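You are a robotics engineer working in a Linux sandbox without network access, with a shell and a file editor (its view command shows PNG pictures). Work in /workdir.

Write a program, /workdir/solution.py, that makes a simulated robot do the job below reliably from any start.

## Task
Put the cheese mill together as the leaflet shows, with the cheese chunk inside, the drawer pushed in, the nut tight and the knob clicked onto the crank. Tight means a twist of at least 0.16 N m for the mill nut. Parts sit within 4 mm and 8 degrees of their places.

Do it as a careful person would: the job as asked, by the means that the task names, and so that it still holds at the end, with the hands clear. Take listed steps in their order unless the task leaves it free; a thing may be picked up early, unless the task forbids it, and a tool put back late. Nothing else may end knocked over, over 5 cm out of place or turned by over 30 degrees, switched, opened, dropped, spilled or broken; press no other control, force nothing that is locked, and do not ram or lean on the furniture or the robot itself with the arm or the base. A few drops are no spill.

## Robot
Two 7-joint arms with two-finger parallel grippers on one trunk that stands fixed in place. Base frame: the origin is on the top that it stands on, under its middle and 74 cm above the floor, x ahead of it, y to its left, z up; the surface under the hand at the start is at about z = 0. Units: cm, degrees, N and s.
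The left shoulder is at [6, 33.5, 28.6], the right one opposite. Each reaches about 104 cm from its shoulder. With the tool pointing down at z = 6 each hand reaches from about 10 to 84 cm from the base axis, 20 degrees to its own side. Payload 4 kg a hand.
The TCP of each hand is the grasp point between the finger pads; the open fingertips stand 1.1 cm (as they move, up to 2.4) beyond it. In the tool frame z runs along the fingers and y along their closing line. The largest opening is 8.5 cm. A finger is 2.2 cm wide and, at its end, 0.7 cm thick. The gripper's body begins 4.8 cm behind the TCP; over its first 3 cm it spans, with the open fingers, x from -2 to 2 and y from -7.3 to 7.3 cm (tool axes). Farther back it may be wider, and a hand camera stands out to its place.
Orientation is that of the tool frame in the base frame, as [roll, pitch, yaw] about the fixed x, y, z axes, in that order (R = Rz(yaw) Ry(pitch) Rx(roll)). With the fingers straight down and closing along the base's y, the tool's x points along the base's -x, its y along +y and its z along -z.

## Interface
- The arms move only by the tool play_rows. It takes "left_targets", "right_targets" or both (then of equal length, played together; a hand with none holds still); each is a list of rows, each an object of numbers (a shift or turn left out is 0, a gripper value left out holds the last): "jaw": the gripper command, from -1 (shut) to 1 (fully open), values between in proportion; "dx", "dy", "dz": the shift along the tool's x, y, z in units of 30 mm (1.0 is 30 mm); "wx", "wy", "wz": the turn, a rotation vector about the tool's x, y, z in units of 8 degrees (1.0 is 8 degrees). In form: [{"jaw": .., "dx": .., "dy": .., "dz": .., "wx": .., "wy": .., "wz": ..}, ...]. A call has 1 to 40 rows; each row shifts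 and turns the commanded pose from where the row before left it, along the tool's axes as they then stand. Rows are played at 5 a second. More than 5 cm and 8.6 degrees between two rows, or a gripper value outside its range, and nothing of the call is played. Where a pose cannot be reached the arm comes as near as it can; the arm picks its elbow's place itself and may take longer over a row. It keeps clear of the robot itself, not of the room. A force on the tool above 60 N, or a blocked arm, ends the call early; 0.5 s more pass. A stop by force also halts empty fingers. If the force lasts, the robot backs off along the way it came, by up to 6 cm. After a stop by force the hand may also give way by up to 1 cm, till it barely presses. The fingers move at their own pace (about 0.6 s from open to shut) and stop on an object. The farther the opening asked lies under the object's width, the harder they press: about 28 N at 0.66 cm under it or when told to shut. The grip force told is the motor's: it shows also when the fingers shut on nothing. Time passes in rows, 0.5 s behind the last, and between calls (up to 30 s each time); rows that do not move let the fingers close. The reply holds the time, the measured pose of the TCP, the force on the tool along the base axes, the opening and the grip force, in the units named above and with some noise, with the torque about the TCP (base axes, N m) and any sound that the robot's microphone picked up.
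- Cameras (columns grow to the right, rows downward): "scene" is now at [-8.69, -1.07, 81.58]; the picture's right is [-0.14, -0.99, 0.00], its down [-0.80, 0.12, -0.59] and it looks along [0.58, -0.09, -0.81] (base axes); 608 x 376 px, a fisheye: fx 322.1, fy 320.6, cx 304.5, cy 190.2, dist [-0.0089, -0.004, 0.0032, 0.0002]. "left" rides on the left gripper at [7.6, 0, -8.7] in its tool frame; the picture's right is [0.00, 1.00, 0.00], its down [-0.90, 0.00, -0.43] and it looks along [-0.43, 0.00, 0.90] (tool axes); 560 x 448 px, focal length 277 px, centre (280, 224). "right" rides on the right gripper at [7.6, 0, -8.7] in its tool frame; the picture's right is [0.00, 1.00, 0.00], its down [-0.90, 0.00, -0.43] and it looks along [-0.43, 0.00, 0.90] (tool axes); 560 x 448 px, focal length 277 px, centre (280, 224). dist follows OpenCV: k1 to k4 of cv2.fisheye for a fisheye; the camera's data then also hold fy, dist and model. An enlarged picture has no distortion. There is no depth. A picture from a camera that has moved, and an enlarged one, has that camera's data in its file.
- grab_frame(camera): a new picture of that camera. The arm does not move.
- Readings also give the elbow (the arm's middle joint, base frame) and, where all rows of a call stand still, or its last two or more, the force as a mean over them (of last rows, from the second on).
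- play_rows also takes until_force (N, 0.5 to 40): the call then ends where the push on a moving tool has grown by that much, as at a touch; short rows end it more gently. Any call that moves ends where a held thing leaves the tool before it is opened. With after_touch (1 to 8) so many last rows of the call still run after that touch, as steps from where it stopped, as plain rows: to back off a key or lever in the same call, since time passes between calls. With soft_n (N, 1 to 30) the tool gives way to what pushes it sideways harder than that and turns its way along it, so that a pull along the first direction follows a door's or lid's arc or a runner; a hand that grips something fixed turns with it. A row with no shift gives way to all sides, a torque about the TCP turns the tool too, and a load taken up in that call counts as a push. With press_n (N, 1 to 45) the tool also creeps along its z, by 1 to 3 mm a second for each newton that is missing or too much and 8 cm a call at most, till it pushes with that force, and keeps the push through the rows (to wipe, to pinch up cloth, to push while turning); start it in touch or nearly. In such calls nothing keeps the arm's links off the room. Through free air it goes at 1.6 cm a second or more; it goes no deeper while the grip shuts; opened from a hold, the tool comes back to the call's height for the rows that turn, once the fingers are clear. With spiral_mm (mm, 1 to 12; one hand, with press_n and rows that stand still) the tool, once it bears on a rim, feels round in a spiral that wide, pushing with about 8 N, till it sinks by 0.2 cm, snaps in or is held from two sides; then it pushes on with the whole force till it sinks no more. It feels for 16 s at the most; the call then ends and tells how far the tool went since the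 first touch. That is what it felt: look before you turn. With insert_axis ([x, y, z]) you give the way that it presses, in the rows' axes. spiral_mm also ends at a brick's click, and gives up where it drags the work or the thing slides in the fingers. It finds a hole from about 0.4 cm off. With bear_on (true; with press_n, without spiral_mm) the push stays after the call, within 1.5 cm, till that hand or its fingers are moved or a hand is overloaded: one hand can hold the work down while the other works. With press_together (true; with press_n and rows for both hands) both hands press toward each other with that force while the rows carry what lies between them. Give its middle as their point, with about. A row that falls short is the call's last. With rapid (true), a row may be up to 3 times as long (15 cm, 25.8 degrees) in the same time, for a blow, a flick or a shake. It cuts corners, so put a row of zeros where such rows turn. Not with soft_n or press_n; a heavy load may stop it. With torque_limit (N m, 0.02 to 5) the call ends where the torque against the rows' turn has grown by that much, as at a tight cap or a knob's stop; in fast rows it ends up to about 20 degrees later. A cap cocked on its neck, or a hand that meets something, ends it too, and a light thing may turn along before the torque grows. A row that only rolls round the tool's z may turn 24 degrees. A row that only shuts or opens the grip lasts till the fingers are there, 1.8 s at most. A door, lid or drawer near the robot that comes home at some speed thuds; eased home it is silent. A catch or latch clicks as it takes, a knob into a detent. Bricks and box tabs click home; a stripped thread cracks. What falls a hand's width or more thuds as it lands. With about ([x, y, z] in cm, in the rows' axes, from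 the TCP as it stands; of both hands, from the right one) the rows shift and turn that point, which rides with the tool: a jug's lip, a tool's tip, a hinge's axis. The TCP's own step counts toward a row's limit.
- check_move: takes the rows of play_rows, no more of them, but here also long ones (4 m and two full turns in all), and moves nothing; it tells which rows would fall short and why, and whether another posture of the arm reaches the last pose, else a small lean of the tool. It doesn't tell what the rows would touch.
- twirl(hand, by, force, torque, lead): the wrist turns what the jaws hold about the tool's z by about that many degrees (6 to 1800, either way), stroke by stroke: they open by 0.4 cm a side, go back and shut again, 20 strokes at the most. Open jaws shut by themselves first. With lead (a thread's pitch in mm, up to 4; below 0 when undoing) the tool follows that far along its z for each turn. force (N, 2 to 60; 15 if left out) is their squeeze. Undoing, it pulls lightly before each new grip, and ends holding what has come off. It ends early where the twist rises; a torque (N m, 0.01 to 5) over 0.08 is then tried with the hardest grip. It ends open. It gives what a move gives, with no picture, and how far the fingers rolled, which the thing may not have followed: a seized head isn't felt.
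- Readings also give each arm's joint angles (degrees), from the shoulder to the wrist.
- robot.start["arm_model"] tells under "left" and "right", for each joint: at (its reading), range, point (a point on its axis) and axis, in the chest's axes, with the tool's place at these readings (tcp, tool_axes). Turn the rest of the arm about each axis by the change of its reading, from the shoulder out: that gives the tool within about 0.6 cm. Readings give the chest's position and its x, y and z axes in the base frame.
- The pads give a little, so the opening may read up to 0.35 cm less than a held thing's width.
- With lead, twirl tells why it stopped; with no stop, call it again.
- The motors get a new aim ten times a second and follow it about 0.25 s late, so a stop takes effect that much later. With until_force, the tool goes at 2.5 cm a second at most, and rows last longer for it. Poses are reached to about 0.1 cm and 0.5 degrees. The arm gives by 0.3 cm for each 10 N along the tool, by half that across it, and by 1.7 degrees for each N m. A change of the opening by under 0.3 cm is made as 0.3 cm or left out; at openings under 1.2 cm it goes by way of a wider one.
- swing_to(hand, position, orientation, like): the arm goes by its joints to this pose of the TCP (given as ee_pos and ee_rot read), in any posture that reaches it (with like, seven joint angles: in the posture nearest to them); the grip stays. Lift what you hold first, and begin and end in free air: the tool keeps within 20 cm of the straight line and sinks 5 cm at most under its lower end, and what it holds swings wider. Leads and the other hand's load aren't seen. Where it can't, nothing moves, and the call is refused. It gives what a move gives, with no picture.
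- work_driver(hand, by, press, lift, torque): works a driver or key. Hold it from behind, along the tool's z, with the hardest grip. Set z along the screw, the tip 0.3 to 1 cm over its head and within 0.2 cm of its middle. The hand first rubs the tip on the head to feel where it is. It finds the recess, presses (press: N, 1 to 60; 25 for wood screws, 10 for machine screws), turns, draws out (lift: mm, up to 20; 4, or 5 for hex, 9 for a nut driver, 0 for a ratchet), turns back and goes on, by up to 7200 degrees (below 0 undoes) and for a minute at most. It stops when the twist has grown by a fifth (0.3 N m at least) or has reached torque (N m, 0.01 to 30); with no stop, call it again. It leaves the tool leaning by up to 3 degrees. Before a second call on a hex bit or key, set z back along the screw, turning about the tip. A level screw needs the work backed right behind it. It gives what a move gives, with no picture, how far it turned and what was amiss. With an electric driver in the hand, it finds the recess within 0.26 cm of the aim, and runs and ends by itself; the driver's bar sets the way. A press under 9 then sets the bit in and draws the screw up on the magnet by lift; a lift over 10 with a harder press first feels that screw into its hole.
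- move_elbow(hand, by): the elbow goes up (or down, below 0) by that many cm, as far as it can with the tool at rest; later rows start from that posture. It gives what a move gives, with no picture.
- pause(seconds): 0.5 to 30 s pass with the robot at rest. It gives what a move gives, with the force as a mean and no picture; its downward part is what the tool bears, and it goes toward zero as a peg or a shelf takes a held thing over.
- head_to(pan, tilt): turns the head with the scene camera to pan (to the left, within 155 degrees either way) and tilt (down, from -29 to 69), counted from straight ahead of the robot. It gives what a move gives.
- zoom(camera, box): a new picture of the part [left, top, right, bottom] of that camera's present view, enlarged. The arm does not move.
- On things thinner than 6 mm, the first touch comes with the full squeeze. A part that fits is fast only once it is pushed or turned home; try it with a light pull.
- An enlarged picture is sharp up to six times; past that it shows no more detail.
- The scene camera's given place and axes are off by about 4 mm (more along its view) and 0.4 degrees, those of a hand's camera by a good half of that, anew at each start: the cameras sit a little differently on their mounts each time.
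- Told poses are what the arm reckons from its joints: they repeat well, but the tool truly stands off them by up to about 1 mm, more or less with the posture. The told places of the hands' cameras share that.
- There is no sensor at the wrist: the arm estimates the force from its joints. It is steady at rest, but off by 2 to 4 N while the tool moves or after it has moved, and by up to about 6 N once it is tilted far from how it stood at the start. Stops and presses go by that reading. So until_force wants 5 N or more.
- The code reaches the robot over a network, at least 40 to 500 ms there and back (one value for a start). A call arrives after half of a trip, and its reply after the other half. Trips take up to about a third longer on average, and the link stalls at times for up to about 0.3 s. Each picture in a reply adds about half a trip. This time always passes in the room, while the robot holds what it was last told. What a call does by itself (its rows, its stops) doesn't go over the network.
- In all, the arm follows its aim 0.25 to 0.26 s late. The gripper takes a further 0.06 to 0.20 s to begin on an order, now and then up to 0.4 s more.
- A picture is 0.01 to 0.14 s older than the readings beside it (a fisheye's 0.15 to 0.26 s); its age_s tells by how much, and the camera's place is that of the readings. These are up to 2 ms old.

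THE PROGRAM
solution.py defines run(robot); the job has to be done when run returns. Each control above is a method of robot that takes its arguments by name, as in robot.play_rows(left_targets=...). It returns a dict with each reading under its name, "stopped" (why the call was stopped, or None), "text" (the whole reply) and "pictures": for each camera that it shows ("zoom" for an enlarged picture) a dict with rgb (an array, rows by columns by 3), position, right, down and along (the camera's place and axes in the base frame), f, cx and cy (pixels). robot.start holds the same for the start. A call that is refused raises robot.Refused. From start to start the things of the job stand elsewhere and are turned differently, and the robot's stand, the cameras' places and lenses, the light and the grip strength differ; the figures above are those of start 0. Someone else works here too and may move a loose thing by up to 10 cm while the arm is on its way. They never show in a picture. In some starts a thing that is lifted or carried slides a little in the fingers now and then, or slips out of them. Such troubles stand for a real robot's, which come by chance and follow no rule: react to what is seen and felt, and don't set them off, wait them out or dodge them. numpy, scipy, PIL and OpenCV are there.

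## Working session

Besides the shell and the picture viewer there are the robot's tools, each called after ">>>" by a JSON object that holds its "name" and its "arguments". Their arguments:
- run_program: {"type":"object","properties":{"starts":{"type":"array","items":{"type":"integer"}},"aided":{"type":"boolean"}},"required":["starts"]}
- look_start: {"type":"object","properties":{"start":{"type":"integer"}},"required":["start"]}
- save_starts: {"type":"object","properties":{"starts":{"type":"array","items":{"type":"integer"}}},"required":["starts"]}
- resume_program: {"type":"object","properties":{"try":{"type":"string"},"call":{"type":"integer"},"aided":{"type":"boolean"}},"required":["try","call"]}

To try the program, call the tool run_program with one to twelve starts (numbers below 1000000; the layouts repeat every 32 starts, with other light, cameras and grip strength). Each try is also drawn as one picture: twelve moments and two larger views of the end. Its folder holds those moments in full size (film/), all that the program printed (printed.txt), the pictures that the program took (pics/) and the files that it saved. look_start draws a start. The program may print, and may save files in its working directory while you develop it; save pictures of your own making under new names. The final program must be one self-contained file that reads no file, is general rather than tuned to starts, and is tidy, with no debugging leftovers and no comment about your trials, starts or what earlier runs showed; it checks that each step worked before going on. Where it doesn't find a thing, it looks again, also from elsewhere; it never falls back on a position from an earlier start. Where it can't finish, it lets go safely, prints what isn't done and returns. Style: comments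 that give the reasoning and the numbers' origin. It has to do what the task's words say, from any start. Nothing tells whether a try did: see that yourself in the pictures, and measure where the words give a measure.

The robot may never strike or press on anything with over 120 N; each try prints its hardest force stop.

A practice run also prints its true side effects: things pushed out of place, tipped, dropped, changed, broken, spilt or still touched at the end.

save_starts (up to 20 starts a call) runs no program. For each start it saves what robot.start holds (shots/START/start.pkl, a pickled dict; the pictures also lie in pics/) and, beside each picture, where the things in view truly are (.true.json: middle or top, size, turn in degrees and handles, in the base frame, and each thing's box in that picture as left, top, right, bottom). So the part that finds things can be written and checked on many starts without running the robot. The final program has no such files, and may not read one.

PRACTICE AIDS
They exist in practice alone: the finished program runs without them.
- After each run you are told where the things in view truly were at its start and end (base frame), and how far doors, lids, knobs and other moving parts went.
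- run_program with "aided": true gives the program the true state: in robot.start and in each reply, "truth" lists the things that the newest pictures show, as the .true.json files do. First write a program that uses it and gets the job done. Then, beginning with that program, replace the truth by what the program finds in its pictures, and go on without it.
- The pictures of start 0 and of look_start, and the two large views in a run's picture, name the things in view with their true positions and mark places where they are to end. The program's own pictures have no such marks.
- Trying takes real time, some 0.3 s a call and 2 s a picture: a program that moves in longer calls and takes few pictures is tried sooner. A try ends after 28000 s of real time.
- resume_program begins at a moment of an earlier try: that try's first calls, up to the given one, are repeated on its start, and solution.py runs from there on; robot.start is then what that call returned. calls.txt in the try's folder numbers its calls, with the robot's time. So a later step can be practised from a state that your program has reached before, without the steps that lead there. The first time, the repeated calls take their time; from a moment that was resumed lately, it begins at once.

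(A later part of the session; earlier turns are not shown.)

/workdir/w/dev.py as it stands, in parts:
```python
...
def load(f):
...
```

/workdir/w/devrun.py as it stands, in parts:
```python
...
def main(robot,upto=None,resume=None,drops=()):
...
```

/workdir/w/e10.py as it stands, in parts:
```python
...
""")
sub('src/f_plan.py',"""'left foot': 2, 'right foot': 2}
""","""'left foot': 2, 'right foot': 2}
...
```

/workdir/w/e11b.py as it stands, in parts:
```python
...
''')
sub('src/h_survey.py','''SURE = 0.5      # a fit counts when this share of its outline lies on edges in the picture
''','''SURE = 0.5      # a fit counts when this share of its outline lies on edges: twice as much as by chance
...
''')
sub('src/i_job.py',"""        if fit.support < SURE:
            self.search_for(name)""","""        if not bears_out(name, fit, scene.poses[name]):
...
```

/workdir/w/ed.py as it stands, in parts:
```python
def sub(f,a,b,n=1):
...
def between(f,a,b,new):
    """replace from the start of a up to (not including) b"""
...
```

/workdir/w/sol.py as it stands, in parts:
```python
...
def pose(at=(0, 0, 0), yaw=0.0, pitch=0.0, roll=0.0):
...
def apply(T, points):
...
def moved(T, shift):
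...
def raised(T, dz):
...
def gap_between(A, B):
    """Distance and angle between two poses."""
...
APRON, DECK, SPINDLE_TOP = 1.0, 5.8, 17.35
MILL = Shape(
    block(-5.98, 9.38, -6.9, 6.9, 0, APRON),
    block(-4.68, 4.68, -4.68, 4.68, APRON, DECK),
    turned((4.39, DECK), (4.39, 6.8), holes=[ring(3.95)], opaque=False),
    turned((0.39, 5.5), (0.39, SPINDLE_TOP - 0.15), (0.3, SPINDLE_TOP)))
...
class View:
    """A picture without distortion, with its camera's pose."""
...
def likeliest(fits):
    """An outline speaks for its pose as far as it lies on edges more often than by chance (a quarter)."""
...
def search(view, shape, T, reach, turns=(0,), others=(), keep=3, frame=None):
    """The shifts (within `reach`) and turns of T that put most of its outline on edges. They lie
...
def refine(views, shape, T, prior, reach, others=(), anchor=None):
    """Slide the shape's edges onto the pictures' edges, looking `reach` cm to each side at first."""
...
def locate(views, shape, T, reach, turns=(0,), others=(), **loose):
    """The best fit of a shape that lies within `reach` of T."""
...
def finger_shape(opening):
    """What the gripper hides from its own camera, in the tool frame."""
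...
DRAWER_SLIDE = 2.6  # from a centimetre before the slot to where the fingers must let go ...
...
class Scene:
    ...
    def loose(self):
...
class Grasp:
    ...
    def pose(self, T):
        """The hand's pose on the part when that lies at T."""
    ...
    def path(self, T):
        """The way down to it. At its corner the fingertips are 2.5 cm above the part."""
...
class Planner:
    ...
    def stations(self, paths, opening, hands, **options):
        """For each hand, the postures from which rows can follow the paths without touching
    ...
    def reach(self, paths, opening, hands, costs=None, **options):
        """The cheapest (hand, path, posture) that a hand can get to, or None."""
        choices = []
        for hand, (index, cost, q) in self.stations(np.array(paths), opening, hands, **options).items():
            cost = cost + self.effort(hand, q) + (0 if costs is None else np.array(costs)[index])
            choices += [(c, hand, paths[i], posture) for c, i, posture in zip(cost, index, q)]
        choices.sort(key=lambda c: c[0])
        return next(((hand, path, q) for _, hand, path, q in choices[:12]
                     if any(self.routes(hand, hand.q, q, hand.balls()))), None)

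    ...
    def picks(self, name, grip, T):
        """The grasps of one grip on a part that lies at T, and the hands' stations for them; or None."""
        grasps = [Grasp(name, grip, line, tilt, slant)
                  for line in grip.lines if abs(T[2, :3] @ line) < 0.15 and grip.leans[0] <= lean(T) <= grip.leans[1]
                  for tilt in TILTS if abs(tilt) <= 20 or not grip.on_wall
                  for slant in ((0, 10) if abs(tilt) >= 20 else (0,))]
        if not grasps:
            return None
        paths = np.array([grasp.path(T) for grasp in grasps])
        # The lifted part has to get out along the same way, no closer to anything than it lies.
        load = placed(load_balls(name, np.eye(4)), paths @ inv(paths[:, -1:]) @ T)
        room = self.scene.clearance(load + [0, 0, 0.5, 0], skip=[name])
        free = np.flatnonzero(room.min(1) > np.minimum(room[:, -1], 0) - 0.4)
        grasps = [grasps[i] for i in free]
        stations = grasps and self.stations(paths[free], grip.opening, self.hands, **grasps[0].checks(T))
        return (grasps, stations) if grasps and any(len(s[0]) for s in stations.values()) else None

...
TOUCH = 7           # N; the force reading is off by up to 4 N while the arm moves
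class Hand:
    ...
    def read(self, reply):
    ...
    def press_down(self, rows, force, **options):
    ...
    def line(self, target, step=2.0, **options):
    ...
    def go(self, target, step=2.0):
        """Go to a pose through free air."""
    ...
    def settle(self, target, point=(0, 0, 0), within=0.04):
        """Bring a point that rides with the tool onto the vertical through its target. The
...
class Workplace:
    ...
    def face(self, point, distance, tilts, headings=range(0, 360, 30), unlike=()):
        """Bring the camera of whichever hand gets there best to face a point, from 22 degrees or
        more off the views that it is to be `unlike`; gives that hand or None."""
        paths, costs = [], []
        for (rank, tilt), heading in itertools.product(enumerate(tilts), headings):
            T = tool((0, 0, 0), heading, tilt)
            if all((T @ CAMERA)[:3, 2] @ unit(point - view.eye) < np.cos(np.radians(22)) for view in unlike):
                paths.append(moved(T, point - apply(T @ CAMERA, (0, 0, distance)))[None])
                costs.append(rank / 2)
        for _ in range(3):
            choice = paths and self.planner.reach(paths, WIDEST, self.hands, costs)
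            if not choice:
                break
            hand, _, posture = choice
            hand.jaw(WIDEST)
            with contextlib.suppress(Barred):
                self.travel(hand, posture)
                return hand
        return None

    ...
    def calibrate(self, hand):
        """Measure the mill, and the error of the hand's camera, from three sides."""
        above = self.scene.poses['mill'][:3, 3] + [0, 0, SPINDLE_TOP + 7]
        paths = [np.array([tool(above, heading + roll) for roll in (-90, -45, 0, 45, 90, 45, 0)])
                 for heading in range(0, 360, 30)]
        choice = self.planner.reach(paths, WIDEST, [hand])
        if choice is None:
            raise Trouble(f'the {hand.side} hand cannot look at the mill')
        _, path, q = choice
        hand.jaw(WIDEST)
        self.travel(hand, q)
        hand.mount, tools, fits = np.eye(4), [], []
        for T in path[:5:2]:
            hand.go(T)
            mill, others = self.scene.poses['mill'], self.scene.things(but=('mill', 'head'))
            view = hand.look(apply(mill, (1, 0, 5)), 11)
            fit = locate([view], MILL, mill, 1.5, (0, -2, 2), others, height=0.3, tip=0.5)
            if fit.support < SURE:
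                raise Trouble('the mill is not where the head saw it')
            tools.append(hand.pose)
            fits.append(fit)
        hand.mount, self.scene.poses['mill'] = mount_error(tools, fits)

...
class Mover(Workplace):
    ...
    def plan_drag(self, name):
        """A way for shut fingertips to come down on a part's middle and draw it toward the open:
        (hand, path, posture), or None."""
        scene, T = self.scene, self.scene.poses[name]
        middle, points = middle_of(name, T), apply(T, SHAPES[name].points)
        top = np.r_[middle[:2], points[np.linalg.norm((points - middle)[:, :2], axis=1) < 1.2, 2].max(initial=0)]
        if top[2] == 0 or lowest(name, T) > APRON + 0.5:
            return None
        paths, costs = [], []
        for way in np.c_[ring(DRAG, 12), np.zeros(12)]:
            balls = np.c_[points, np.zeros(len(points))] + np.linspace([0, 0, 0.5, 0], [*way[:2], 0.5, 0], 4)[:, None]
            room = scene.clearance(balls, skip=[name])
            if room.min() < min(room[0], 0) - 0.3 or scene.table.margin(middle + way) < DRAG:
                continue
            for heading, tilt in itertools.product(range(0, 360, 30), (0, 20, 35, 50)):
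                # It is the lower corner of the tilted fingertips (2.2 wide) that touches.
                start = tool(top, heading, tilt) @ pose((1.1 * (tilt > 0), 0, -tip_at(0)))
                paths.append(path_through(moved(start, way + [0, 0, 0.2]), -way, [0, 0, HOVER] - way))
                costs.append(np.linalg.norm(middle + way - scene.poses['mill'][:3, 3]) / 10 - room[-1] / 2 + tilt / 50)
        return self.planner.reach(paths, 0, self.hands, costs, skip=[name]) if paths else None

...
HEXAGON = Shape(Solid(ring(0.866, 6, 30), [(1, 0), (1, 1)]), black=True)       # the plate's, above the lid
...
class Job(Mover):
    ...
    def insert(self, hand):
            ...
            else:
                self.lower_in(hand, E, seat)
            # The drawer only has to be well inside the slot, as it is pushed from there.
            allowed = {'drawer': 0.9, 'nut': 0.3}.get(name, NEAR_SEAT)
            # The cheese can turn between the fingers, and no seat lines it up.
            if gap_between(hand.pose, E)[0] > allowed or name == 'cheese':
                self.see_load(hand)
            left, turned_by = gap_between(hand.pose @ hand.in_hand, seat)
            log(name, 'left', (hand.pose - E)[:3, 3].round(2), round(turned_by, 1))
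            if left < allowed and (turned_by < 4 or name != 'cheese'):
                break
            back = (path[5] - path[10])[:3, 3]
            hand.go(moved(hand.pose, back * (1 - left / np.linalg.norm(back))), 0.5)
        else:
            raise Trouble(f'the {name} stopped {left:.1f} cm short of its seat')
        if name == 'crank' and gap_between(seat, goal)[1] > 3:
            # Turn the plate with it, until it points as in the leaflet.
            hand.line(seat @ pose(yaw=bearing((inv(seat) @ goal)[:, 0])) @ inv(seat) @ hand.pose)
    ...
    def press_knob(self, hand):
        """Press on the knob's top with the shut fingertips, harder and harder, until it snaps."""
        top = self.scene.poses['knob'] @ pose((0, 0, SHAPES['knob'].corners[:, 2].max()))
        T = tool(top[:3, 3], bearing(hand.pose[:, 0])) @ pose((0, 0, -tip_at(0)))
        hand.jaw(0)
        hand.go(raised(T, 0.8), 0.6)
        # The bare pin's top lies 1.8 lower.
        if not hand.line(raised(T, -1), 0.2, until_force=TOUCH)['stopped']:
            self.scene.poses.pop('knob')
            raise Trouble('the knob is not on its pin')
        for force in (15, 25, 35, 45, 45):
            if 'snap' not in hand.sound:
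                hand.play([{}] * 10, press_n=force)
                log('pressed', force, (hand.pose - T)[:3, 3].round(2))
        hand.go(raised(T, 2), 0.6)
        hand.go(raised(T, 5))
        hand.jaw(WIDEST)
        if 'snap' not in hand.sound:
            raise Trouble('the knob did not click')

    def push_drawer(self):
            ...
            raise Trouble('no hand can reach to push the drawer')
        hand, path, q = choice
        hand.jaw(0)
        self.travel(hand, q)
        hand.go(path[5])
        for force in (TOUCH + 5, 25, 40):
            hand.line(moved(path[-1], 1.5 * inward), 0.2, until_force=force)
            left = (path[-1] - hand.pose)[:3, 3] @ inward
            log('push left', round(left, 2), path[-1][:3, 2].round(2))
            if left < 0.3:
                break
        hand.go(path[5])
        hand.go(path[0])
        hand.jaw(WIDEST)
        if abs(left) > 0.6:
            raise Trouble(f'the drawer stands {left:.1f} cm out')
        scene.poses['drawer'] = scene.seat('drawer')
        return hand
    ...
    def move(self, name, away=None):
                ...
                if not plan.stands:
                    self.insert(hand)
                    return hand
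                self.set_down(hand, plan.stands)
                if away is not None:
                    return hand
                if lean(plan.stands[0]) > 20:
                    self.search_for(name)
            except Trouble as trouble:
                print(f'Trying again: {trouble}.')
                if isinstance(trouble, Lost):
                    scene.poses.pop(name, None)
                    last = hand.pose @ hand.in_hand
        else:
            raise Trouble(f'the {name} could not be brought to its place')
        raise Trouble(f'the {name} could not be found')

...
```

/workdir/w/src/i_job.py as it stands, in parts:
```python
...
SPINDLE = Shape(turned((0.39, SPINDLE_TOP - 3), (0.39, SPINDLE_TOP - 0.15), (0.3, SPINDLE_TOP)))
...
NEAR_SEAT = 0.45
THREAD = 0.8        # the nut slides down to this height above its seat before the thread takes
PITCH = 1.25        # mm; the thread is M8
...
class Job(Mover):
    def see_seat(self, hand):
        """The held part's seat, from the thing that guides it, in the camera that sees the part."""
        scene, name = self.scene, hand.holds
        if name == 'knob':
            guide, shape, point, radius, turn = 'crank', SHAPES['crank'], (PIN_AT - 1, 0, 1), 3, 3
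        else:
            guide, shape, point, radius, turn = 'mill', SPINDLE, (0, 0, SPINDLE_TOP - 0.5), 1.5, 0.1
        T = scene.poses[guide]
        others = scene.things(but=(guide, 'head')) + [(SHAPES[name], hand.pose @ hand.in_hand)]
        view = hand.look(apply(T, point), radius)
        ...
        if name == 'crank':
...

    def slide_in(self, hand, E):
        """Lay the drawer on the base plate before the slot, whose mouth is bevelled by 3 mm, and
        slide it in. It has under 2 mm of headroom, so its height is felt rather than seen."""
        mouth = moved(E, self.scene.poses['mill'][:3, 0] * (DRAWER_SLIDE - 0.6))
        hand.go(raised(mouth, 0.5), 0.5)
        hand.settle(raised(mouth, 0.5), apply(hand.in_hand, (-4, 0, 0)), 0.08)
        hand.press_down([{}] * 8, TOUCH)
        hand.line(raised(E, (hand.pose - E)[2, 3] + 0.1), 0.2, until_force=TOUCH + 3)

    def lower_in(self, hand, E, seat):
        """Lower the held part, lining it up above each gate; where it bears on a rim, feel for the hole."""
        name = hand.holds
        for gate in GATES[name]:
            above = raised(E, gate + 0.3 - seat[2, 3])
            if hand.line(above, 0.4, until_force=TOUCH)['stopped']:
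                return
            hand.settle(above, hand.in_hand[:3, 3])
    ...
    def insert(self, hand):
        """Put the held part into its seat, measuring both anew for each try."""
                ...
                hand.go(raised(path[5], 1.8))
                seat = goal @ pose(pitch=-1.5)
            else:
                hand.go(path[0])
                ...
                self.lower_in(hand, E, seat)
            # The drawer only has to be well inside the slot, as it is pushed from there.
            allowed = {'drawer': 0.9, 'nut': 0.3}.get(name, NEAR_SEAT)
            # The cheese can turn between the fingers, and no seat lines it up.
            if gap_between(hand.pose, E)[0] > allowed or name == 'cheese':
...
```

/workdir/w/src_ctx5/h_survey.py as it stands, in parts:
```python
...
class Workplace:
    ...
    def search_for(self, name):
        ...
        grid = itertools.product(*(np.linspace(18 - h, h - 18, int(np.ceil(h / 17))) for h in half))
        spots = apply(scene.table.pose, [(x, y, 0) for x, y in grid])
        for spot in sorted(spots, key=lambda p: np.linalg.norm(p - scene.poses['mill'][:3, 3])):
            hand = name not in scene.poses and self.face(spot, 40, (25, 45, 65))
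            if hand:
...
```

View /tmp/m.png

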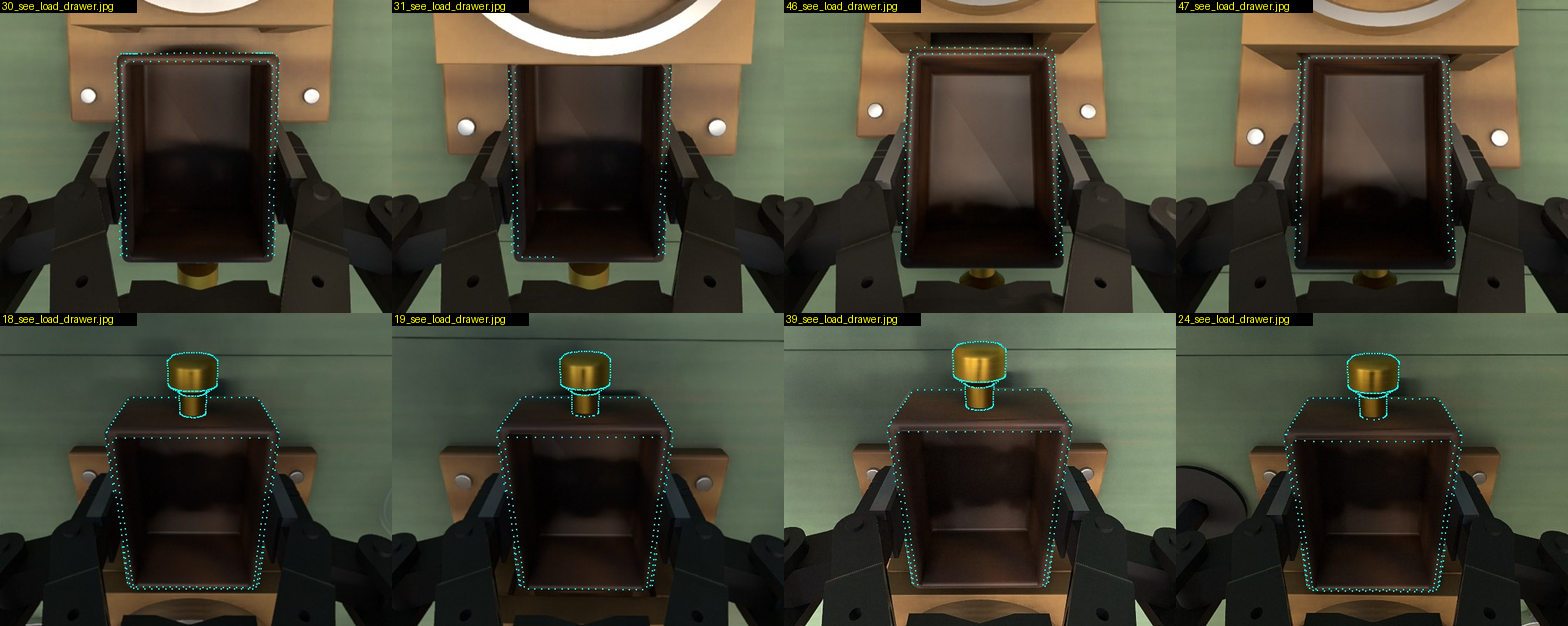

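```bash
cd /workdir/w && cat rp.py | head -20; cat > t62.py <<'EOF'
from rp import *
import glob,re
for run in sorted(glob.glob('/workdir/runs/03[1237]_start*')):
    L=open(run+'/log.txt').read(); k=0
    for m in re.finditer(r'fit(\d+) see_load drawer sup (\S+) seen \S+ \[(.*?)\].*?err\[(.*?)\]',L):
        f=f'{run}/fit{int(m[1]):03d}.pkl'
        rgb,eye,axes,fo,centre,n,T,P,hands,poses=pickle.load(open(f,'rb'))
        mill=poses['mill']; loc=apply(inv(mill),P[:3,3])
        if abs(loc[1])>1 or not 2<loc[2]<4: continue
        k+=1
        if k>2: break
        v=View(dict(rgb=rgb,right=axes[0],down=axes[1],along=axes[2],position=eye,f=fo,cx=centre[0]+.5,cy=centre[1]+.5))
        side=[s for s,h in hands.items() if h[2]][0]; hp,op,_,ih=hands[side]; v.blockers=[(finger_shape(op),hp)]
        fit=locate([v],MILL,mill,.4,others=[(SHAPES['drawer'],P)],turn=.3)
        d=apply(inv(mill),apply(fit.pose,(4.68,0,2)))-[4.68,0,2]; err=np.array(m[4].split(),float)@mill[:3,:3]
        tm=apply(inv(mill),np.round(mill[:3,3]))
        print(run[-11:],side[0],'sup %.2f seen %.2f'%(fit.support,fit.seen),'shift',d[:2].round(2),'true lat %.2f'%tm[1],'mill err %.2f drawer err %.2f'%(d[1]-tm[1],err[1]))
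EOF
python3 t62.py 2>&1 | tail -32
```

```text
from dev import *
def replay(f):
    rgb,eye,axes,fo,centre,n,T,res,hands,poses=pickle.load(open(f,'rb'))
    v=View(dict(rgb=rgb,position=eye,right=axes[0],down=axes[1],along=axes[2],f=fo,cx=centre[0]+.5,cy=centre[1]+.5))
    if not hands:
        C=np.eye(4); C[:3]=np.c_[axes.T,eye]; hands={0:(C@inv(CAMERA),8.5)}
    h=min(hands.values(),key=lambda h:np.linalg.norm(h[0][:3,3]-eye)); v.blockers=[(finger_shape(h[1]),h[0])]
    return v,n,T,res,h,poses
def ps(T): return str(T[:3,3])+str(Rotation.from_matrix(T[:3,:3]).as_euler('xyz',degrees=True).round(1))
031_start12 r sup 0.75 seen 0.04 shift [0.04 0.03] true lat 0.07 mill err -0.04 drawer err -0.02
031_start13 r sup 0.79 seen 0.10 shift [0.17 0.02] true lat 0.04 mill err -0.02 drawer err 0.05
031_start19 l sup 0.70 seen 0.05 shift [ 0.18 -0.04] true lat -0.01 mill err -0.03 drawer err 0.02
/031_start3 l sup 0.87 seen 0.23 shift [-0.19  0.12] true lat -0.01 mill err 0.13 drawer err 0.13
/031_start6 r sup 0.88 seen 0.25 shift [ 0.02 -0.02] true lat 0.06 mill err -0.08 drawer err -0.02
032_start16 l sup 0.95 seen 0.05 shift [0.08 0.03] true lat 0.02 mill err 0.00 drawer err -0.03
032_start35 l sup 0.78 seen 0.04 shift [-0.02 -0.04] true lat 0.00 mill err -0.04 drawer err -0.03
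032_start42 l sup 0.57 seen 0.05 shift [0.22 0.03] true lat 0.04 mill err -0.01 drawer err 0.07
032_start42 l sup 0.69 seen 0.05 shift [0.05 0.1 ] true lat 0.04 mill err 0.07 drawer err 0.10
032_start43 l sup 0.97 seen 0.37 shift [-0.06 -0.08] true lat -0.06 mill err -0.03 drawer err -0.06
032_start47 l sup 0.66 seen 0.04 shift [ 0.04 -0.1 ] true lat 0.01 mill err -0.11 drawer err -0.10
032_start49 r sup 0.64 seen 0.05 shift [0.06 0.1 ] true lat 0.04 mill err 0.06 drawer err -0.02
033_start33 r sup 0.87 seen 0.24 shift [-0.01 -0.08] true lat -0.06 mill err -0.03 drawer err -0.04
033_start41 l sup 0.85 seen 0.22 shift [ 0.02 -0.06] true lat -0.06 mill err -0.01 drawer err -0.06
033_start42 l sup 0.66 seen 0.04 shift [0.06 0.1 ] true lat 0.03 mill err 0.06 drawer err 0.07
033_start42 l sup 0.74 seen 0.04 shift [0.06 0.11] true lat 0.03 mill err 0.08 drawer err 0.07
033_start49 r sup 0.69 seen 0.05 shift [0.06 0.1 ] true lat 0.05 mill err 0.06 drawer err 0.04
037_start37 l sup 0.85 seen 0.21 shift [-0.05  0.07] true lat 0.04 mill err 0.02 drawer err -0.02
037_start39 r sup 0.76 seen 0.05 shift [ 0.09 -0.03] true lat -0.06 mill err 0.03 drawer err 0.02
037_start40 l sup 0.87 seen 0.26 shift [-0.07  0.13] true lat 0.09 mill err 0.04 drawer err 0.01
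037_start40 l sup 0.86 seen 0.26 shift [-0.05  0.12] true lat 0.09 mill err 0.04 drawer err 0.07
037_start42 l sup 0.64 seen 0.05 shift [0.04 0.09] true lat 0.03 mill err 0.06 drawer err 0.01
037_start42 l sup 0.83 seen 0.09 shift [0.11 0.1 ] true lat 0.03 mill err 0.07 drawer err 0.10
037_start46 r sup 1.00 seen 0.04 shift [0.01 0.02] true lat -0.10 mill err 0.11 drawer err 0.12
037_start50 l sup 0.84 seen 0.22 shift [ 0.02 -0.05] true lat -0.01 mill err -0.04 drawer err -0.02
```

```bash
cd /workdir/w && cat > /tmp/e4.py <<'EOF'
import sys; sys.path.insert(0,'/workdir/w')
from ed import sub, between
between('src/i_job.py','    def slide_in(self, hand, E):','    def lower_in(','''    def slide_in(self, hand, E):
        """Lay the drawer on the base plate before the slot and slide it in. It has under 2 mm of
        headroom, so its height is felt rather than seen. At each side it has 1 mm, as much as the
        arm sticks and slips, so where a corner catches it is tried again a little to either side."""
        out, sideways = self.scene.poses['mill'][:3, :2].T
        mouth = moved(E, out * (DRAWER_SLIDE - 0.6))
        hand.go(raised(mouth, 0.5), 0.5)
        hand.press_down([{}] * 8, TOUCH)
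        lift = [0, 0, (hand.pose - E)[2, 3] + 0.1]
        for shift in (0, 0.12, -0.12):
            hand.settle(moved(mouth, lift + shift * sideways), apply(hand.in_hand, (-4, 0, 0)), 0.06)
            hand.line(moved(E, lift + shift * sideways), 0.2, until_force=2 * TOUCH)
            if gap_between(hand.pose, E)[0] < IN_SLOT:
                return

''')
sub('src/i_job.py','''            # The drawer only has to be well inside the slot, as it is pushed from there.
            allowed = {'drawer': 0.9, 'nut': 0.3}.get(name, NEAR_SEAT)
''','''            allowed = {'drawer': IN_SLOT, 'nut': 0.3}.get(name, NEAR_SEAT)
''')
sub('src/i_job.py','''THREAD = 0.8 ''','''IN_SLOT = 0.9       # the drawer only has to get past the slot's bevel, as it is pushed from there
THREAD = 0.8 ''')
sub('src/i_job.py','''                seat = goal @ pose(pitch=-1.5)
''','''                seat = self.see_seat(hand) @ spin @ pose(pitch=-1.5)
''')
sub('src/i_job.py','''        else:
            guide, shape, point, radius, turn = 'mill', SPINDLE,''','''        elif name == 'drawer':
            guide, shape, point, radius, turn = 'mill', MILL, (7.5, 0, APRON), 8, 0.3
        else:
            guide, shape, point, radius, turn = 'mill', SPINDLE,''')
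EOF
python3 /tmp/e4.py && sh build.sh && python3 -c "import sol" && grep -c . ../runs/037_start40/log.txt; grep -E 'push left|check drawer|push_drawer|== ' ../runs/037_start40/log.txt | cut -c1-150 | head; tail -n +1 ../runs/037_start40/log.txt | awk '/#270 /{f=1} f&&/push_drawer/{exit} f' | grep -E 'take|drawer left|Trouble|ident' | cut -c1-150
```

```text
815
== drawer at call 30 cpu 23 mem 271 203
> push_drawer
push left -0.14 [ 0.  0. -1.]
   fit100 check drawer sup 0.95 seen 0.32 [60.05 -2.30 1.09] [-0.2 -1.1 90.1] moved [-0.03 0.01 0.08] 0.9deg err[-0.05 0.19 0.09]
== disc at call 343 cpu 149 mem 463 185
== cheese at call 397 cpu 159 mem 463 200
== barrel at call 429 cpu 161 mem 463 200
== plate at call 459 cpu 164 mem 463 200
== lid at call 487 cpu 166 mem 463 200
== crank at call 517 cpu 170 mem 463 215
drawer left [ 0.11  1.5  -0.14] 1.3
!! Trouble in insert : the drawer stopped 1.5 cm short of its seat
!! Trouble in set_down : the drawer slipped out of the fingers
!! Trouble in back_off : the drawer slipped out of the fingers
> identify drawer 
   ident5 drawer sup 0.76 lean 90 low -0.05 [73.47 5.05 2.84] true [73.50 5.00 2.90]
> take drawer left w7.9 tilt 60 slant 0 seat False
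> take drawer left w5.8 tilt 0 slant 0 seat True
drawer left [-0.01  0.11 -0.16] 0.4
```

View /workdir/runs/037_start40/film.png

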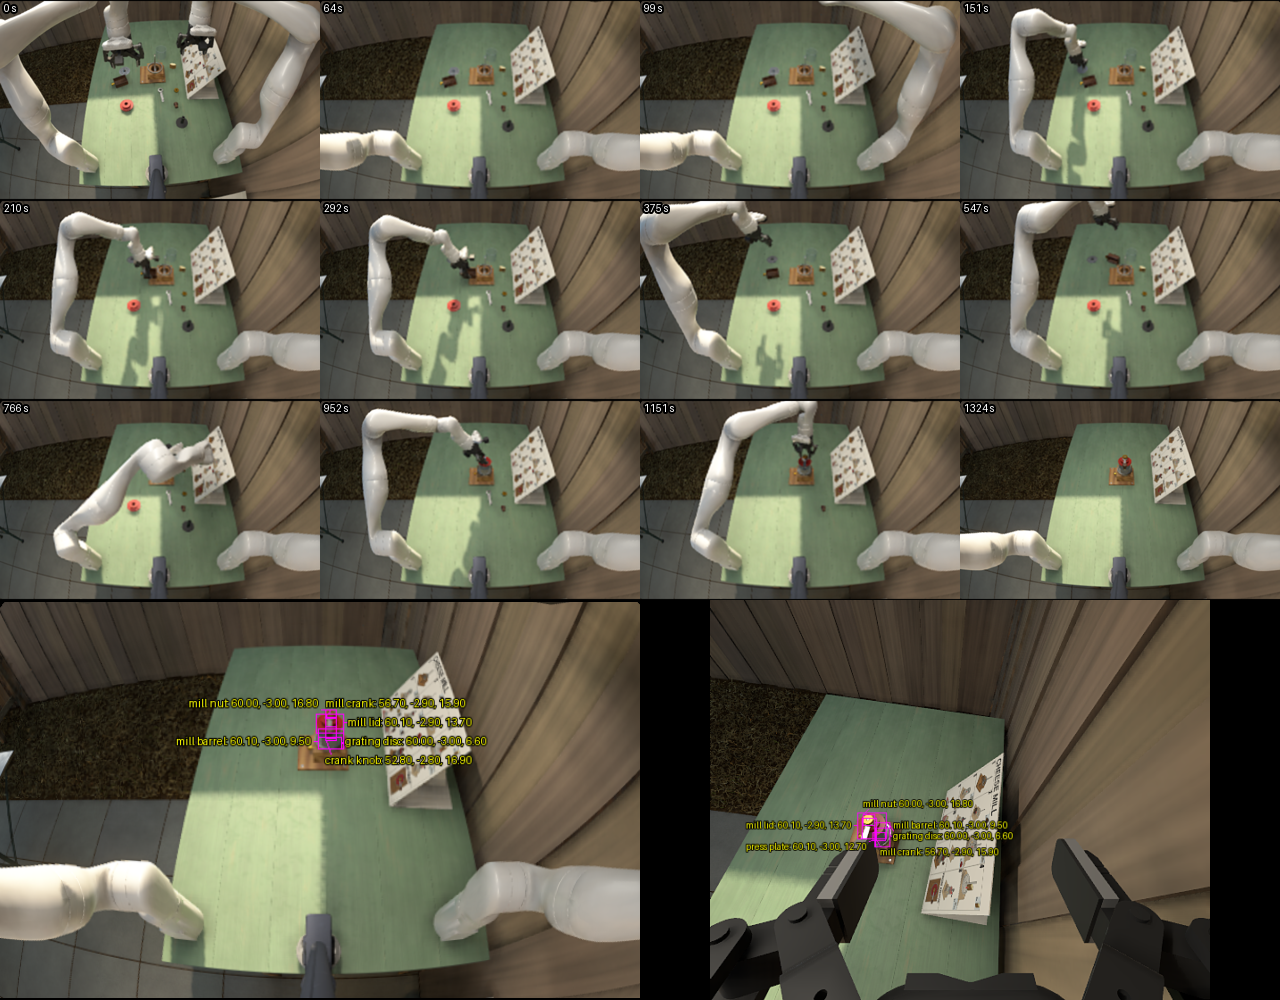

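```bash
cd /workdir; cat > solution.py <<'EOF'
import sys
sys.path.insert(0,'/workdir/w')
import devrun
def run(robot):
    devrun.main(robot,upto='drawer')
EOF
```

```text
(no output)
```

>>> {"name": "run_program", "arguments": {"starts": [40,42,3,47,51,44], "aided": true}}

```text
start 40: the program ran to its end; ended at 203 s after 95 calls; force stops 0; side effects: none; picture: runs/038_start40/film.png
truly, at the start (base frame, cm): mill drawer middle [54.7, 19.3, 1.7], turned -160.0 degrees; grating disc middle [64.7, 16.7, 0.8], turned 88.0 degrees; cheese chunk middle [65.0, -14.6, 1.7], turned 166.0 degrees; mill barrel middle [76.5, -7.9, 3.5], turned -11.0 degrees; press plate middle [26.0, -14.9, 3.3], turned -147.0 degrees; mill lid middle [38.3, 14.2, 1.3], turned -33.0 degrees; mill crank middle [44.0, -5.7, 0.9], turned -173.0 degrees; crank knob middle [36.1, -13.0, 1.3], turned 5.0 degrees; mill nut middle [46.3, -14.5, 0.7], turned 137.0 degrees; leaflet middle [60.7, -30.7, 13.3], turned 177.0 degrees
truly, at the end (base frame, cm): mill drawer middle [60.0, -1.5, 2.7], turned -180.0 degrees; grating disc middle [76.0, 19.0, 0.8], turned 89.0 degrees; cheese chunk middle [65.0, -14.6, 1.7], turned 166.0 degrees; mill barrel middle [76.5, -7.9, 3.5], turned -11.0 degrees; press plate middle [26.0, -14.9, 3.3], turned -147.0 degrees; mill lid middle [38.3, 14.2, 1.3], turned -33.0 degrees; mill crank middle [44.0, -5.7, 0.9], turned -173.0 degrees; crank knob middle [36.1, -13.0, 1.3], turned 5.0 degrees; mill nut middle [46.3, -14.5, 0.7], turned 137.0 degrees; leaflet middle [60.7, -30.7, 13.3], turned 177.0 degrees

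start 42: the program ran to its end; ended at 167 s after 64 calls; force stops 0; side effects: none; picture: runs/038_start42/film.png
truly, at the start (base frame, cm): mill drawer middle [62.7, 13.4, 1.7], turned 42.0 degrees; grating disc middle [100.6, -6.5, 0.8], turned 87.0 degrees; cheese chunk middle [74.0, -12.3, 1.7], turned -47.0 degrees; mill barrel middle [75.7, 2.5, 3.5], turned 165.0 degrees; press plate middle [43.4, 6.7, 3.3], turned 129.0 degrees; mill lid middle [31.1, -7.5, 1.3], turned -82.0 degrees; mill crank middle [43.6, -10.9, 0.9], turned 6.0 degrees; crank knob middle [31.2, 13.8, 1.3], turned -135.0 degrees; mill nut middle [48.1, -2.8, 0.7], turned 126.0 degrees; leaflet middle [60.7, -30.8, 13.3], turned -177.0 degrees
truly, at the end (base frame, cm): mill drawer middle [59.9, -1.5, 2.7], turned 180.0 degrees; grating disc middle [100.6, -6.5, 0.8], turned 87.0 degrees; cheese chunk middle [74.0, -12.3, 1.7], turned -47.0 degrees; mill barrel middle [75.7, 2.5, 3.5], turned 165.0 degrees; press plate middle [43.4, 6.7, 3.3], turned 129.0 degrees; mill lid middle [31.1, -7.5, 1.3], turned -82.0 degrees; mill crank middle [43.6, -10.9, 0.9], turned 6.0 degrees; crank knob middle [31.2, 13.8, 1.3], turned -135.0 degrees; mill nut middle [48.1, -2.8, 0.7], turned 126.0 degrees; leaflet middle [60.7, -30.8, 13.3], turned -177.0 degrees

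start 3: the program ran to its end; ended at 269 s after 108 calls; force stops 0; side effects: none; picture: runs/038_start3/film.png
truly, at the start (base frame, cm): mill drawer middle [28.7, 7.3, 1.7], turned 32.0 degrees; grating disc middle [10.7, 14.7, 0.8], turned 32.0 degrees; cheese chunk middle [24.8, 31.0, 1.7], turned 33.0 degrees; mill barrel middle [50.2, 20.8, 3.5], turned -73.0 degrees; press plate middle [34.4, -23.3, 3.3], turned 113.0 degrees; mill lid middle [31.4, -34.9, 1.3], turned 34.0 degrees; mill crank middle [15.5, -6.0, 0.9], turned 128.0 degrees; crank knob middle [18.0, -27.9, 1.3], turned 170.0 degrees; mill nut middle [21.7, -34.6, 0.7], turned 134.0 degrees; leaflet middle [52.1, -10.2, 13.3], turned -86.0 degrees
truly, at the end (base frame, cm): mill drawer middle [31.5, -10.0, 2.7], turned -90.0 degrees; grating disc middle [10.7, 14.7, 0.8], turned 32.0 degrees; cheese chunk middle [24.8, 31.0, 1.7], turned 33.0 degrees; mill barrel middle [50.2, 20.8, 3.5], turned -73.0 degrees; press plate middle [34.4, -23.3, 3.3], turned 113.0 degrees; mill lid middle [31.4, -34.9, 1.3], turned 34.0 degrees; mill crank middle [1.4, -20.0, 0.6], turned -91.0 degrees; crank knob middle [18.0, -27.9, 1.3], turned 170.0 degrees; mill nut middle [21.7, -34.6, 0.7], turned 134.0 degrees; leaflet middle [52.1, -10.2, 13.3], turned -86.0 degrees
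Trying again: the crank slipped out of the fingers.

start 47: the program ran to its end; ended at 432 s after 203 calls; force stops 0; side effects: none; picture: runs/038_start47/film.png
truly, at the start (base frame, cm): mill drawer middle [38.2, -9.1, 1.7], turned 168.0 degrees; grating disc middle [17.5, 15.4, 0.8], turned 170.0 degrees; cheese chunk middle [8.9, 2.3, 1.7], turned 41.0 degrees; mill barrel middle [36.5, 17.2, 3.5], turned 2.0 degrees; press plate middle [31.6, -21.5, 3.3], turned 90.0 degrees; mill lid middle [32.4, -34.1, 1.3], turned 94.0 degrees; mill crank middle [10.2, -22.4, 0.9], turned -96.0 degrees; crank knob middle [17.0, -3.3, 1.3], turned 77.0 degrees; mill nut middle [22.8, -28.9, 0.7], turned 129.0 degrees; leaflet middle [53.8, -10.1, 13.3], turned -89.0 degrees
truly, at the end (base frame, cm): mill drawer middle [26.5, -4.9, 2.7], turned -90.0 degrees; grating disc middle [17.5, 15.4, 0.8], turned 170.0 degrees; cheese chunk middle [1.1, 14.4, 1.7], turned 90.0 degrees; mill barrel middle [36.5, 17.2, 3.5], turned 2.0 degrees; press plate middle [31.6, -21.5, 3.3], turned 90.0 degrees; mill lid middle [32.4, -34.1, 1.3], turned 94.0 degrees; mill crank middle [10.2, -22.4, 0.9], turned -96.0 degrees; crank knob middle [-3.5, -15.4, 1.3], turned 175.0 degrees; mill nut middle [22.8, -28.9, 0.7], turned 129.0 degrees; leaflet middle [53.8, -10.1, 13.3], turned -89.0 degrees
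Trying again: the drawer slipped out of the fingers.

start 51: the program ran to its end; ended at 162 s after 65 calls; force stops 0; side effects: none; picture: runs/038_start51/film.png
truly, at the start (base frame, cm): mill drawer middle [64.6, 6.1, 1.7], turned 21.0 degrees; grating disc middle [76.3, -10.9, 0.8], turned 95.0 degrees; cheese chunk middle [91.8, 4.5, 1.7], turned -163.0 degrees; mill barrel middle [34.4, -8.6, 3.5], turned 41.0 degrees; press plate middle [27.9, 23.0, 3.3], turned -40.0 degrees; mill lid middle [18.8, 0.8, 1.3], turned 60.0 degrees; mill crank middle [38.1, 7.6, 0.9], turned 113.0 degrees; crank knob middle [39.4, 16.0, 1.3], turned 88.0 degrees; mill nut middle [51.3, -15.5, 0.7], turned -117.0 degrees; leaflet middle [44.0, -31.1, 13.3], turned 179.0 degrees
truly, at the end (base frame, cm): mill drawer middle [50.0, -1.5, 2.7], turned 180.0 degrees; grating disc middle [76.3, -10.9, 0.8], turned 95.0 degrees; cheese chunk middle [91.8, 4.5, 1.7], turned -163.0 degrees; mill barrel middle [34.4, -8.6, 3.5], turned 41.0 degrees; press plate middle [27.9, 23.0, 3.3], turned -40.0 degrees; mill lid middle [18.8, 0.8, 1.3], turned 60.0 degrees; mill crank middle [38.1, 7.6, 0.9], turned 113.0 degrees; crank knob middle [39.4, 16.0, 1.3], turned 88.0 degrees; mill nut middle [51.3, -15.5, 0.7], turned -117.0 degrees; leaflet middle [44.0, -31.1, 13.3], turned 179.0 degrees

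start 44: the program ran to its end; ended at 193 s after 85 calls; force stops 0; side effects: none; picture: runs/038_start44/film.png
truly, at the start (base frame, cm): mill drawer middle [18.5, 33.8, 1.7], turned -53.0 degrees; grating disc middle [23.9, 9.5, 0.8], turned -68.0 degrees; cheese chunk middle [47.5, 20.1, 1.7], turned 55.0 degrees; mill barrel middle [30.4, 24.8, 3.5], turned 104.0 degrees; press plate middle [44.6, -10.2, 3.3], turned 68.0 degrees; mill lid middle [42.9, -21.1, 1.3], turned 88.0 degrees; mill crank middle [27.2, -18.6, 0.9], turned 13.0 degrees; crank knob middle [26.4, -26.4, 1.3], turned 19.0 degrees; mill nut middle [13.1, -8.6, 0.7], turned 115.0 degrees; leaflet middle [60.8, -8.4, 13.3], turned -91.0 degrees
truly, at the end (base frame, cm): mill drawer middle [31.5, -5.0, 2.7], turned -90.0 degrees; grating disc middle [23.9, 9.5, 0.8], turned -68.0 degrees; cheese chunk middle [47.5, 20.1, 1.7], turned 55.0 degrees; mill barrel middle [30.4, 24.8, 3.5], turned 104.0 degrees; press plate middle [44.6, -10.2, 3.3], turned 68.0 degrees; mill lid middle [42.9, -21.1, 1.3], turned 88.0 degrees; mill crank middle [27.2, -18.6, 0.9], turned 13.0 degrees; crank knob middle [26.4, -26.4, 1.3], turned 19.0 degrees; mill nut middle [13.1, -8.6, 0.7], turned 115.0 degrees; leaflet middle [60.8, -8.4, 13.3], turned -91.0 degrees
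```

```bash
cd /workdir; for d in runs/038_start*; do echo $d; awk '/> insert/{f=1} f&&/push_drawer/{exit} f' $d/log.txt | grep -E 'see_seat|until_force.: 14|drawer left|Trouble' | sed -e 's/.insert_axis.*}//' -e 's/stopped in row.*/STOP/' | cut -c1-140 | head -10; done
```

```text
runs/038_start3
   fit27 see_seat mill sup 0.70 seen 0.04 [33.03 -10.06 -0.04] [-0.0 -0.1 180.0] moved [0.06 -0.05 -0.04] 0.1deg
#96 t239 l 10r {'until_force': 14} [25.66 -10.11 3.43] [179.9 -1.6 179.8] F[-1 1 1] o5.79 
drawer left [-0.18 -0.03 -0.09] 0.3
runs/038_start40
   fit25 see_seat mill sup 0.88 seen 0.44 [59.98 -2.93 -0.07] [-0.1 -0.1 90.1] moved [-0.11 -0.07 -0.08] 0.1deg
#83 t176 l 10r {'until_force': 14} [59.93 4.53 3.60] [-179.9 -18.5 -89.9] F[2 -1 0] o5.81 
drawer left [-0.03  0.07  0.09] 0.0
runs/038_start42
   fit18 see_seat mill sup 0.58 seen 0.05 [59.85 -2.69 -0.00] [-0.1 -0.1 90.0] moved [-0.20 0.25 -0.01] 0.0deg
#52 t139 l 10r {'until_force': 14} [59.89 4.67 3.50] [179.9 -1.6 90.6] F[2 3 3] o5.79 
drawer left [ 0.01  0.21 -0.1 ] 0.2
runs/038_start44
   fit24 see_seat mill sup 0.78 seen 0.05 [32.91 -5.01 -0.04] [-0.0 -0.1 -179.8] moved [-0.08 0.01 -0.04] 0.0deg
#73 t165 r 10r {'until_force': 14} [25.90 -5.05 3.60] [180.0 -1.7 -179.5] F[-1 -1 2] o5.79 
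drawer left [ 0.04 -0.04  0.06] 0.1
runs/038_start47
   fit57 see_seat mill sup 0.68 seen 0.05 [27.86 -4.95 -0.03] [-0.0 0.0 -180.0] moved [-0.16 0.04 -0.03] 0.1deg
#191 t404 l 11r {'until_force': 14} [20.66 -4.89 3.52] [179.9 -1.5 -179.9] F[-2 -3 0] o5.8 
drawer left [-0.04  0.05 -0.07] 0.4
runs/038_start51
   fit17 see_seat mill sup 0.84 seen 0.04 [49.90 -2.95 -0.03] [-0.0 -0.1 90.0] moved [-0.15 0.01 -0.03] 0.2deg
#53 t134 l 11r {'until_force': 14} [49.89 4.27 3.51] [-179.9 -1.8 90.1] F[-0 2 4] o5.8 
drawer left [-0.03  0.12 -0.  ] 0.2
```

```bash
cd /workdir/w && python3 - <<'EOF'
import re
from ed import sub
sub('src/i_job.py',"""            log(name, 'left', (hand.pose - E)[:3, 3].round(2), round(turned_by, 1))
""","")
sub('src/i_job.py',"""                log('pressed', force, (hand.pose - T)[:3, 3].round(2))
""","")
sub('src/i_job.py',"""            log('push left', round(left, 2), path[-1][:3, 2].round(2))
""","")
EOF
sh build.sh; cat build.sh; python3 -m pyflakes sol.py 2>&1 | head; awk 'length>120{print FILENAME": "FNR": "length}' sol.py; python3 - <<'EOF'
import ast,re,collections
src=open('/workdir/w/sol.py').read(); t=ast.parse(src)
names=[n.name for n in ast.walk(t) if isinstance(n,(ast.FunctionDef,ast.ClassDef))]
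for n in t.body:
    if isinstance(n,ast.Assign):
        for x in n.targets: names+=[y.id for y in ast.walk(x) if isinstance(y,ast.Name)]
names+=[n.attr for n in ast.walk(t) if isinstance(n,ast.Attribute) and isinstance(n.ctx,ast.Store)]
print([n for n in set(names) if len(re.findall(r'\b'+n+r'\b',src))<2])
print(len(src.splitlines()))
EOF
grep -nE -i '\b(start [0-9]|trial|run [0-9]|earlier run|debug|todo|log\()' sol.py | head; cat sm.sh
```

```text
cd /workdir/w; cat src/*.py > sol.py
python3.13: No module named pyflakes
sol.py: 1564: 122
sol.py: 1655: 122
sol.py: 1717: 121
sol.py: 1947: 125
sol.py: 2140: 121
[]
2244
523:# Colours as ranges of log(red / green), log(blue / green) and log(green), each less the
546:    L = np.log(cv2.GaussianBlur(rgb.astype(np.float32), (0, 0), 0.7) + 6)
# summary of runs: sm.sh 024
for d in /workdir/runs/$1_start*; do echo "== $(basename $d) $(grep -E '^==' $d/log.txt | tail -1)"; grep -E '^(!!|< False|== |> search_for|> make_room|> back_off|pressed [34]|sol\.|[A-Za-z]*Error)|REFUSED|heard: (thud|crack|pop)|stopped: (a|the arm|force|blocked)' $d/log.txt | sed -E 's/^== ([a-z]+) .*/[\1]/; s/^#([0-9]+) .*(heard: [a-z]+|REFUSED|stopped: .{20}).*/#\1 \2/; s/Trouble in //' | cut -c1-90 | uniq | tr '\n' ';' | sed 's/\];/]/g'; echo; done
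```

```bash
cd /workdir/w && for n in 1564 1655 1717 1947 2140; do sed -n ${n}p sol.py; done
```

```text
        for spot in sorted(apply(scene.table.pose, [(x, y, 0) for x, y in grid]), key=lambda p: np.linalg.norm(p - near)):
                starts += [U for rise in (0, 0.8, 1.6) for U in search(view, shape, raised(seat, rise), 2, turns, others)]
        """Places round the mill where a part can stand, the best first; if asked, a hand's width `away` from a point."""
            fit = likeliest(refine([view], HEXAGON, seat @ pose(yaw=yaw), loose, 0.15, others) for yaw in range(-30, 30, 10))
        gaps = {other: np.linalg.norm(scene.poses[other][:3, 3] - at) for other in scene.loose() if other not in cleared}
```

```bash
cd /workdir/w && python3 - <<'EOF'
from ed import sub
sub('src/h_survey.py',"""        for spot in sorted(apply(scene.table.pose, [(x, y, 0) for x, y in grid]), key=lambda p: np.linalg.norm(p - near)):
""","""        spots = apply(scene.table.pose, [(x, y, 0) for x, y in grid])
        for spot in sorted(spots, key=lambda p: np.linalg.norm(p - near)):
""")
sub('src/h_survey.py',"""                starts += [U for rise in (0, 0.8, 1.6) for U in search(view, shape, raised(seat, rise), 2, turns, others)]
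""","""                for rise in (0, 0.8, 1.6):
                    starts += search(view, shape, raised(seat, rise), 2, turns, others)
""")
sub('src/i_job.py','''"""Places round the mill where a part can stand, the best first; if asked, a hand's width `away` from a point."""''',
'''"""Places round the mill where a part can stand, the best first; if asked, well `away` from a point."""''')
sub('src/i_job.py',"""            fit = likeliest(refine([view], HEXAGON, seat @ pose(yaw=yaw), loose, 0.15, others) for yaw in range(-30, 30, 10))
""","""            fit = likeliest(refine([view], HEXAGON, seat @ pose(yaw=yaw), loose, 0.15, others)
                            for yaw in range(-30, 30, 10))
""")
sub('src/i_job.py',"""        gaps = {other: np.linalg.norm(scene.poses[other][:3, 3] - at) for other in scene.loose() if other not in cleared}
""","""        gaps = {other: np.linalg.norm(scene.poses[other][:3, 3] - at)
                for other in scene.loose() if other not in cleared}
""")
sub('src/f_plan.py','''        choices = []
        for hand, (index, cost, q) in self.stations(np.array(paths)''','''        if not paths:
            return None
        choices = []
        for hand, (index, cost, q) in self.stations(np.array(paths)''')
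sub('src/i_job.py',"skip=[name]) if paths else None","skip=[name])")
sub('src/h_survey.py',"choice = paths and self.planner.reach(","choice = self.planner.reach(")
sub('src/h_survey.py',"""            if not choice:
                break
            hand, _, posture""","""            if choice is None:
                break
            hand, _, posture""")
sub('src/i_job.py',"""    except Trouble as trouble:
        print(f'Stopped:""","""    except (Trouble, robot.Refused) as trouble:
        print(f'Stopped:""")
sub('src/i_job.py',"""            except Trouble as trouble:
                print(f'While clearing away""","""            except (Trouble, self.robot.Refused) as trouble:
                print(f'While clearing away""")
EOF
sh build.sh; python3 -c "import sol"; awk 'length>120{print FILENAME": "FNR": "length}' sol.py; grep -n "reach(" src/*.py | cut -c1-140; (time sh all10.sh) 2>&1 | grep -cE 'NONE|Error'; cd ..; cat > solution.py <<'EOF'
import sys
sys.path.insert(0,'/workdir/w')
import devrun
def run(robot):
    devrun.main(robot)
EOF
```

```text
src/f_plan.py:237:    def reach(self, paths, opening, hands, costs=None, **options):
src/h_survey.py:185:            choice = self.planner.reach(paths, WIDEST, self.hands, costs)
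src/h_survey.py:280:        choice = self.planner.reach(paths, WIDEST, [hand])
src/i_job.py:152:            choice = self.planner.reach(paths, hand.grip.opening, [hand])
src/i_job.py:209:        return self.planner.reach(paths, 0, self.hands, costs, skip=[name])
src/i_job.py:381:            choice = self.planner.reach(paths, grip.opening, self.hands, skip=['crank'])
src/i_job.py:428:        choice = self.planner.reach(paths, 0, self.hands, skip=['drawer'])
0
```

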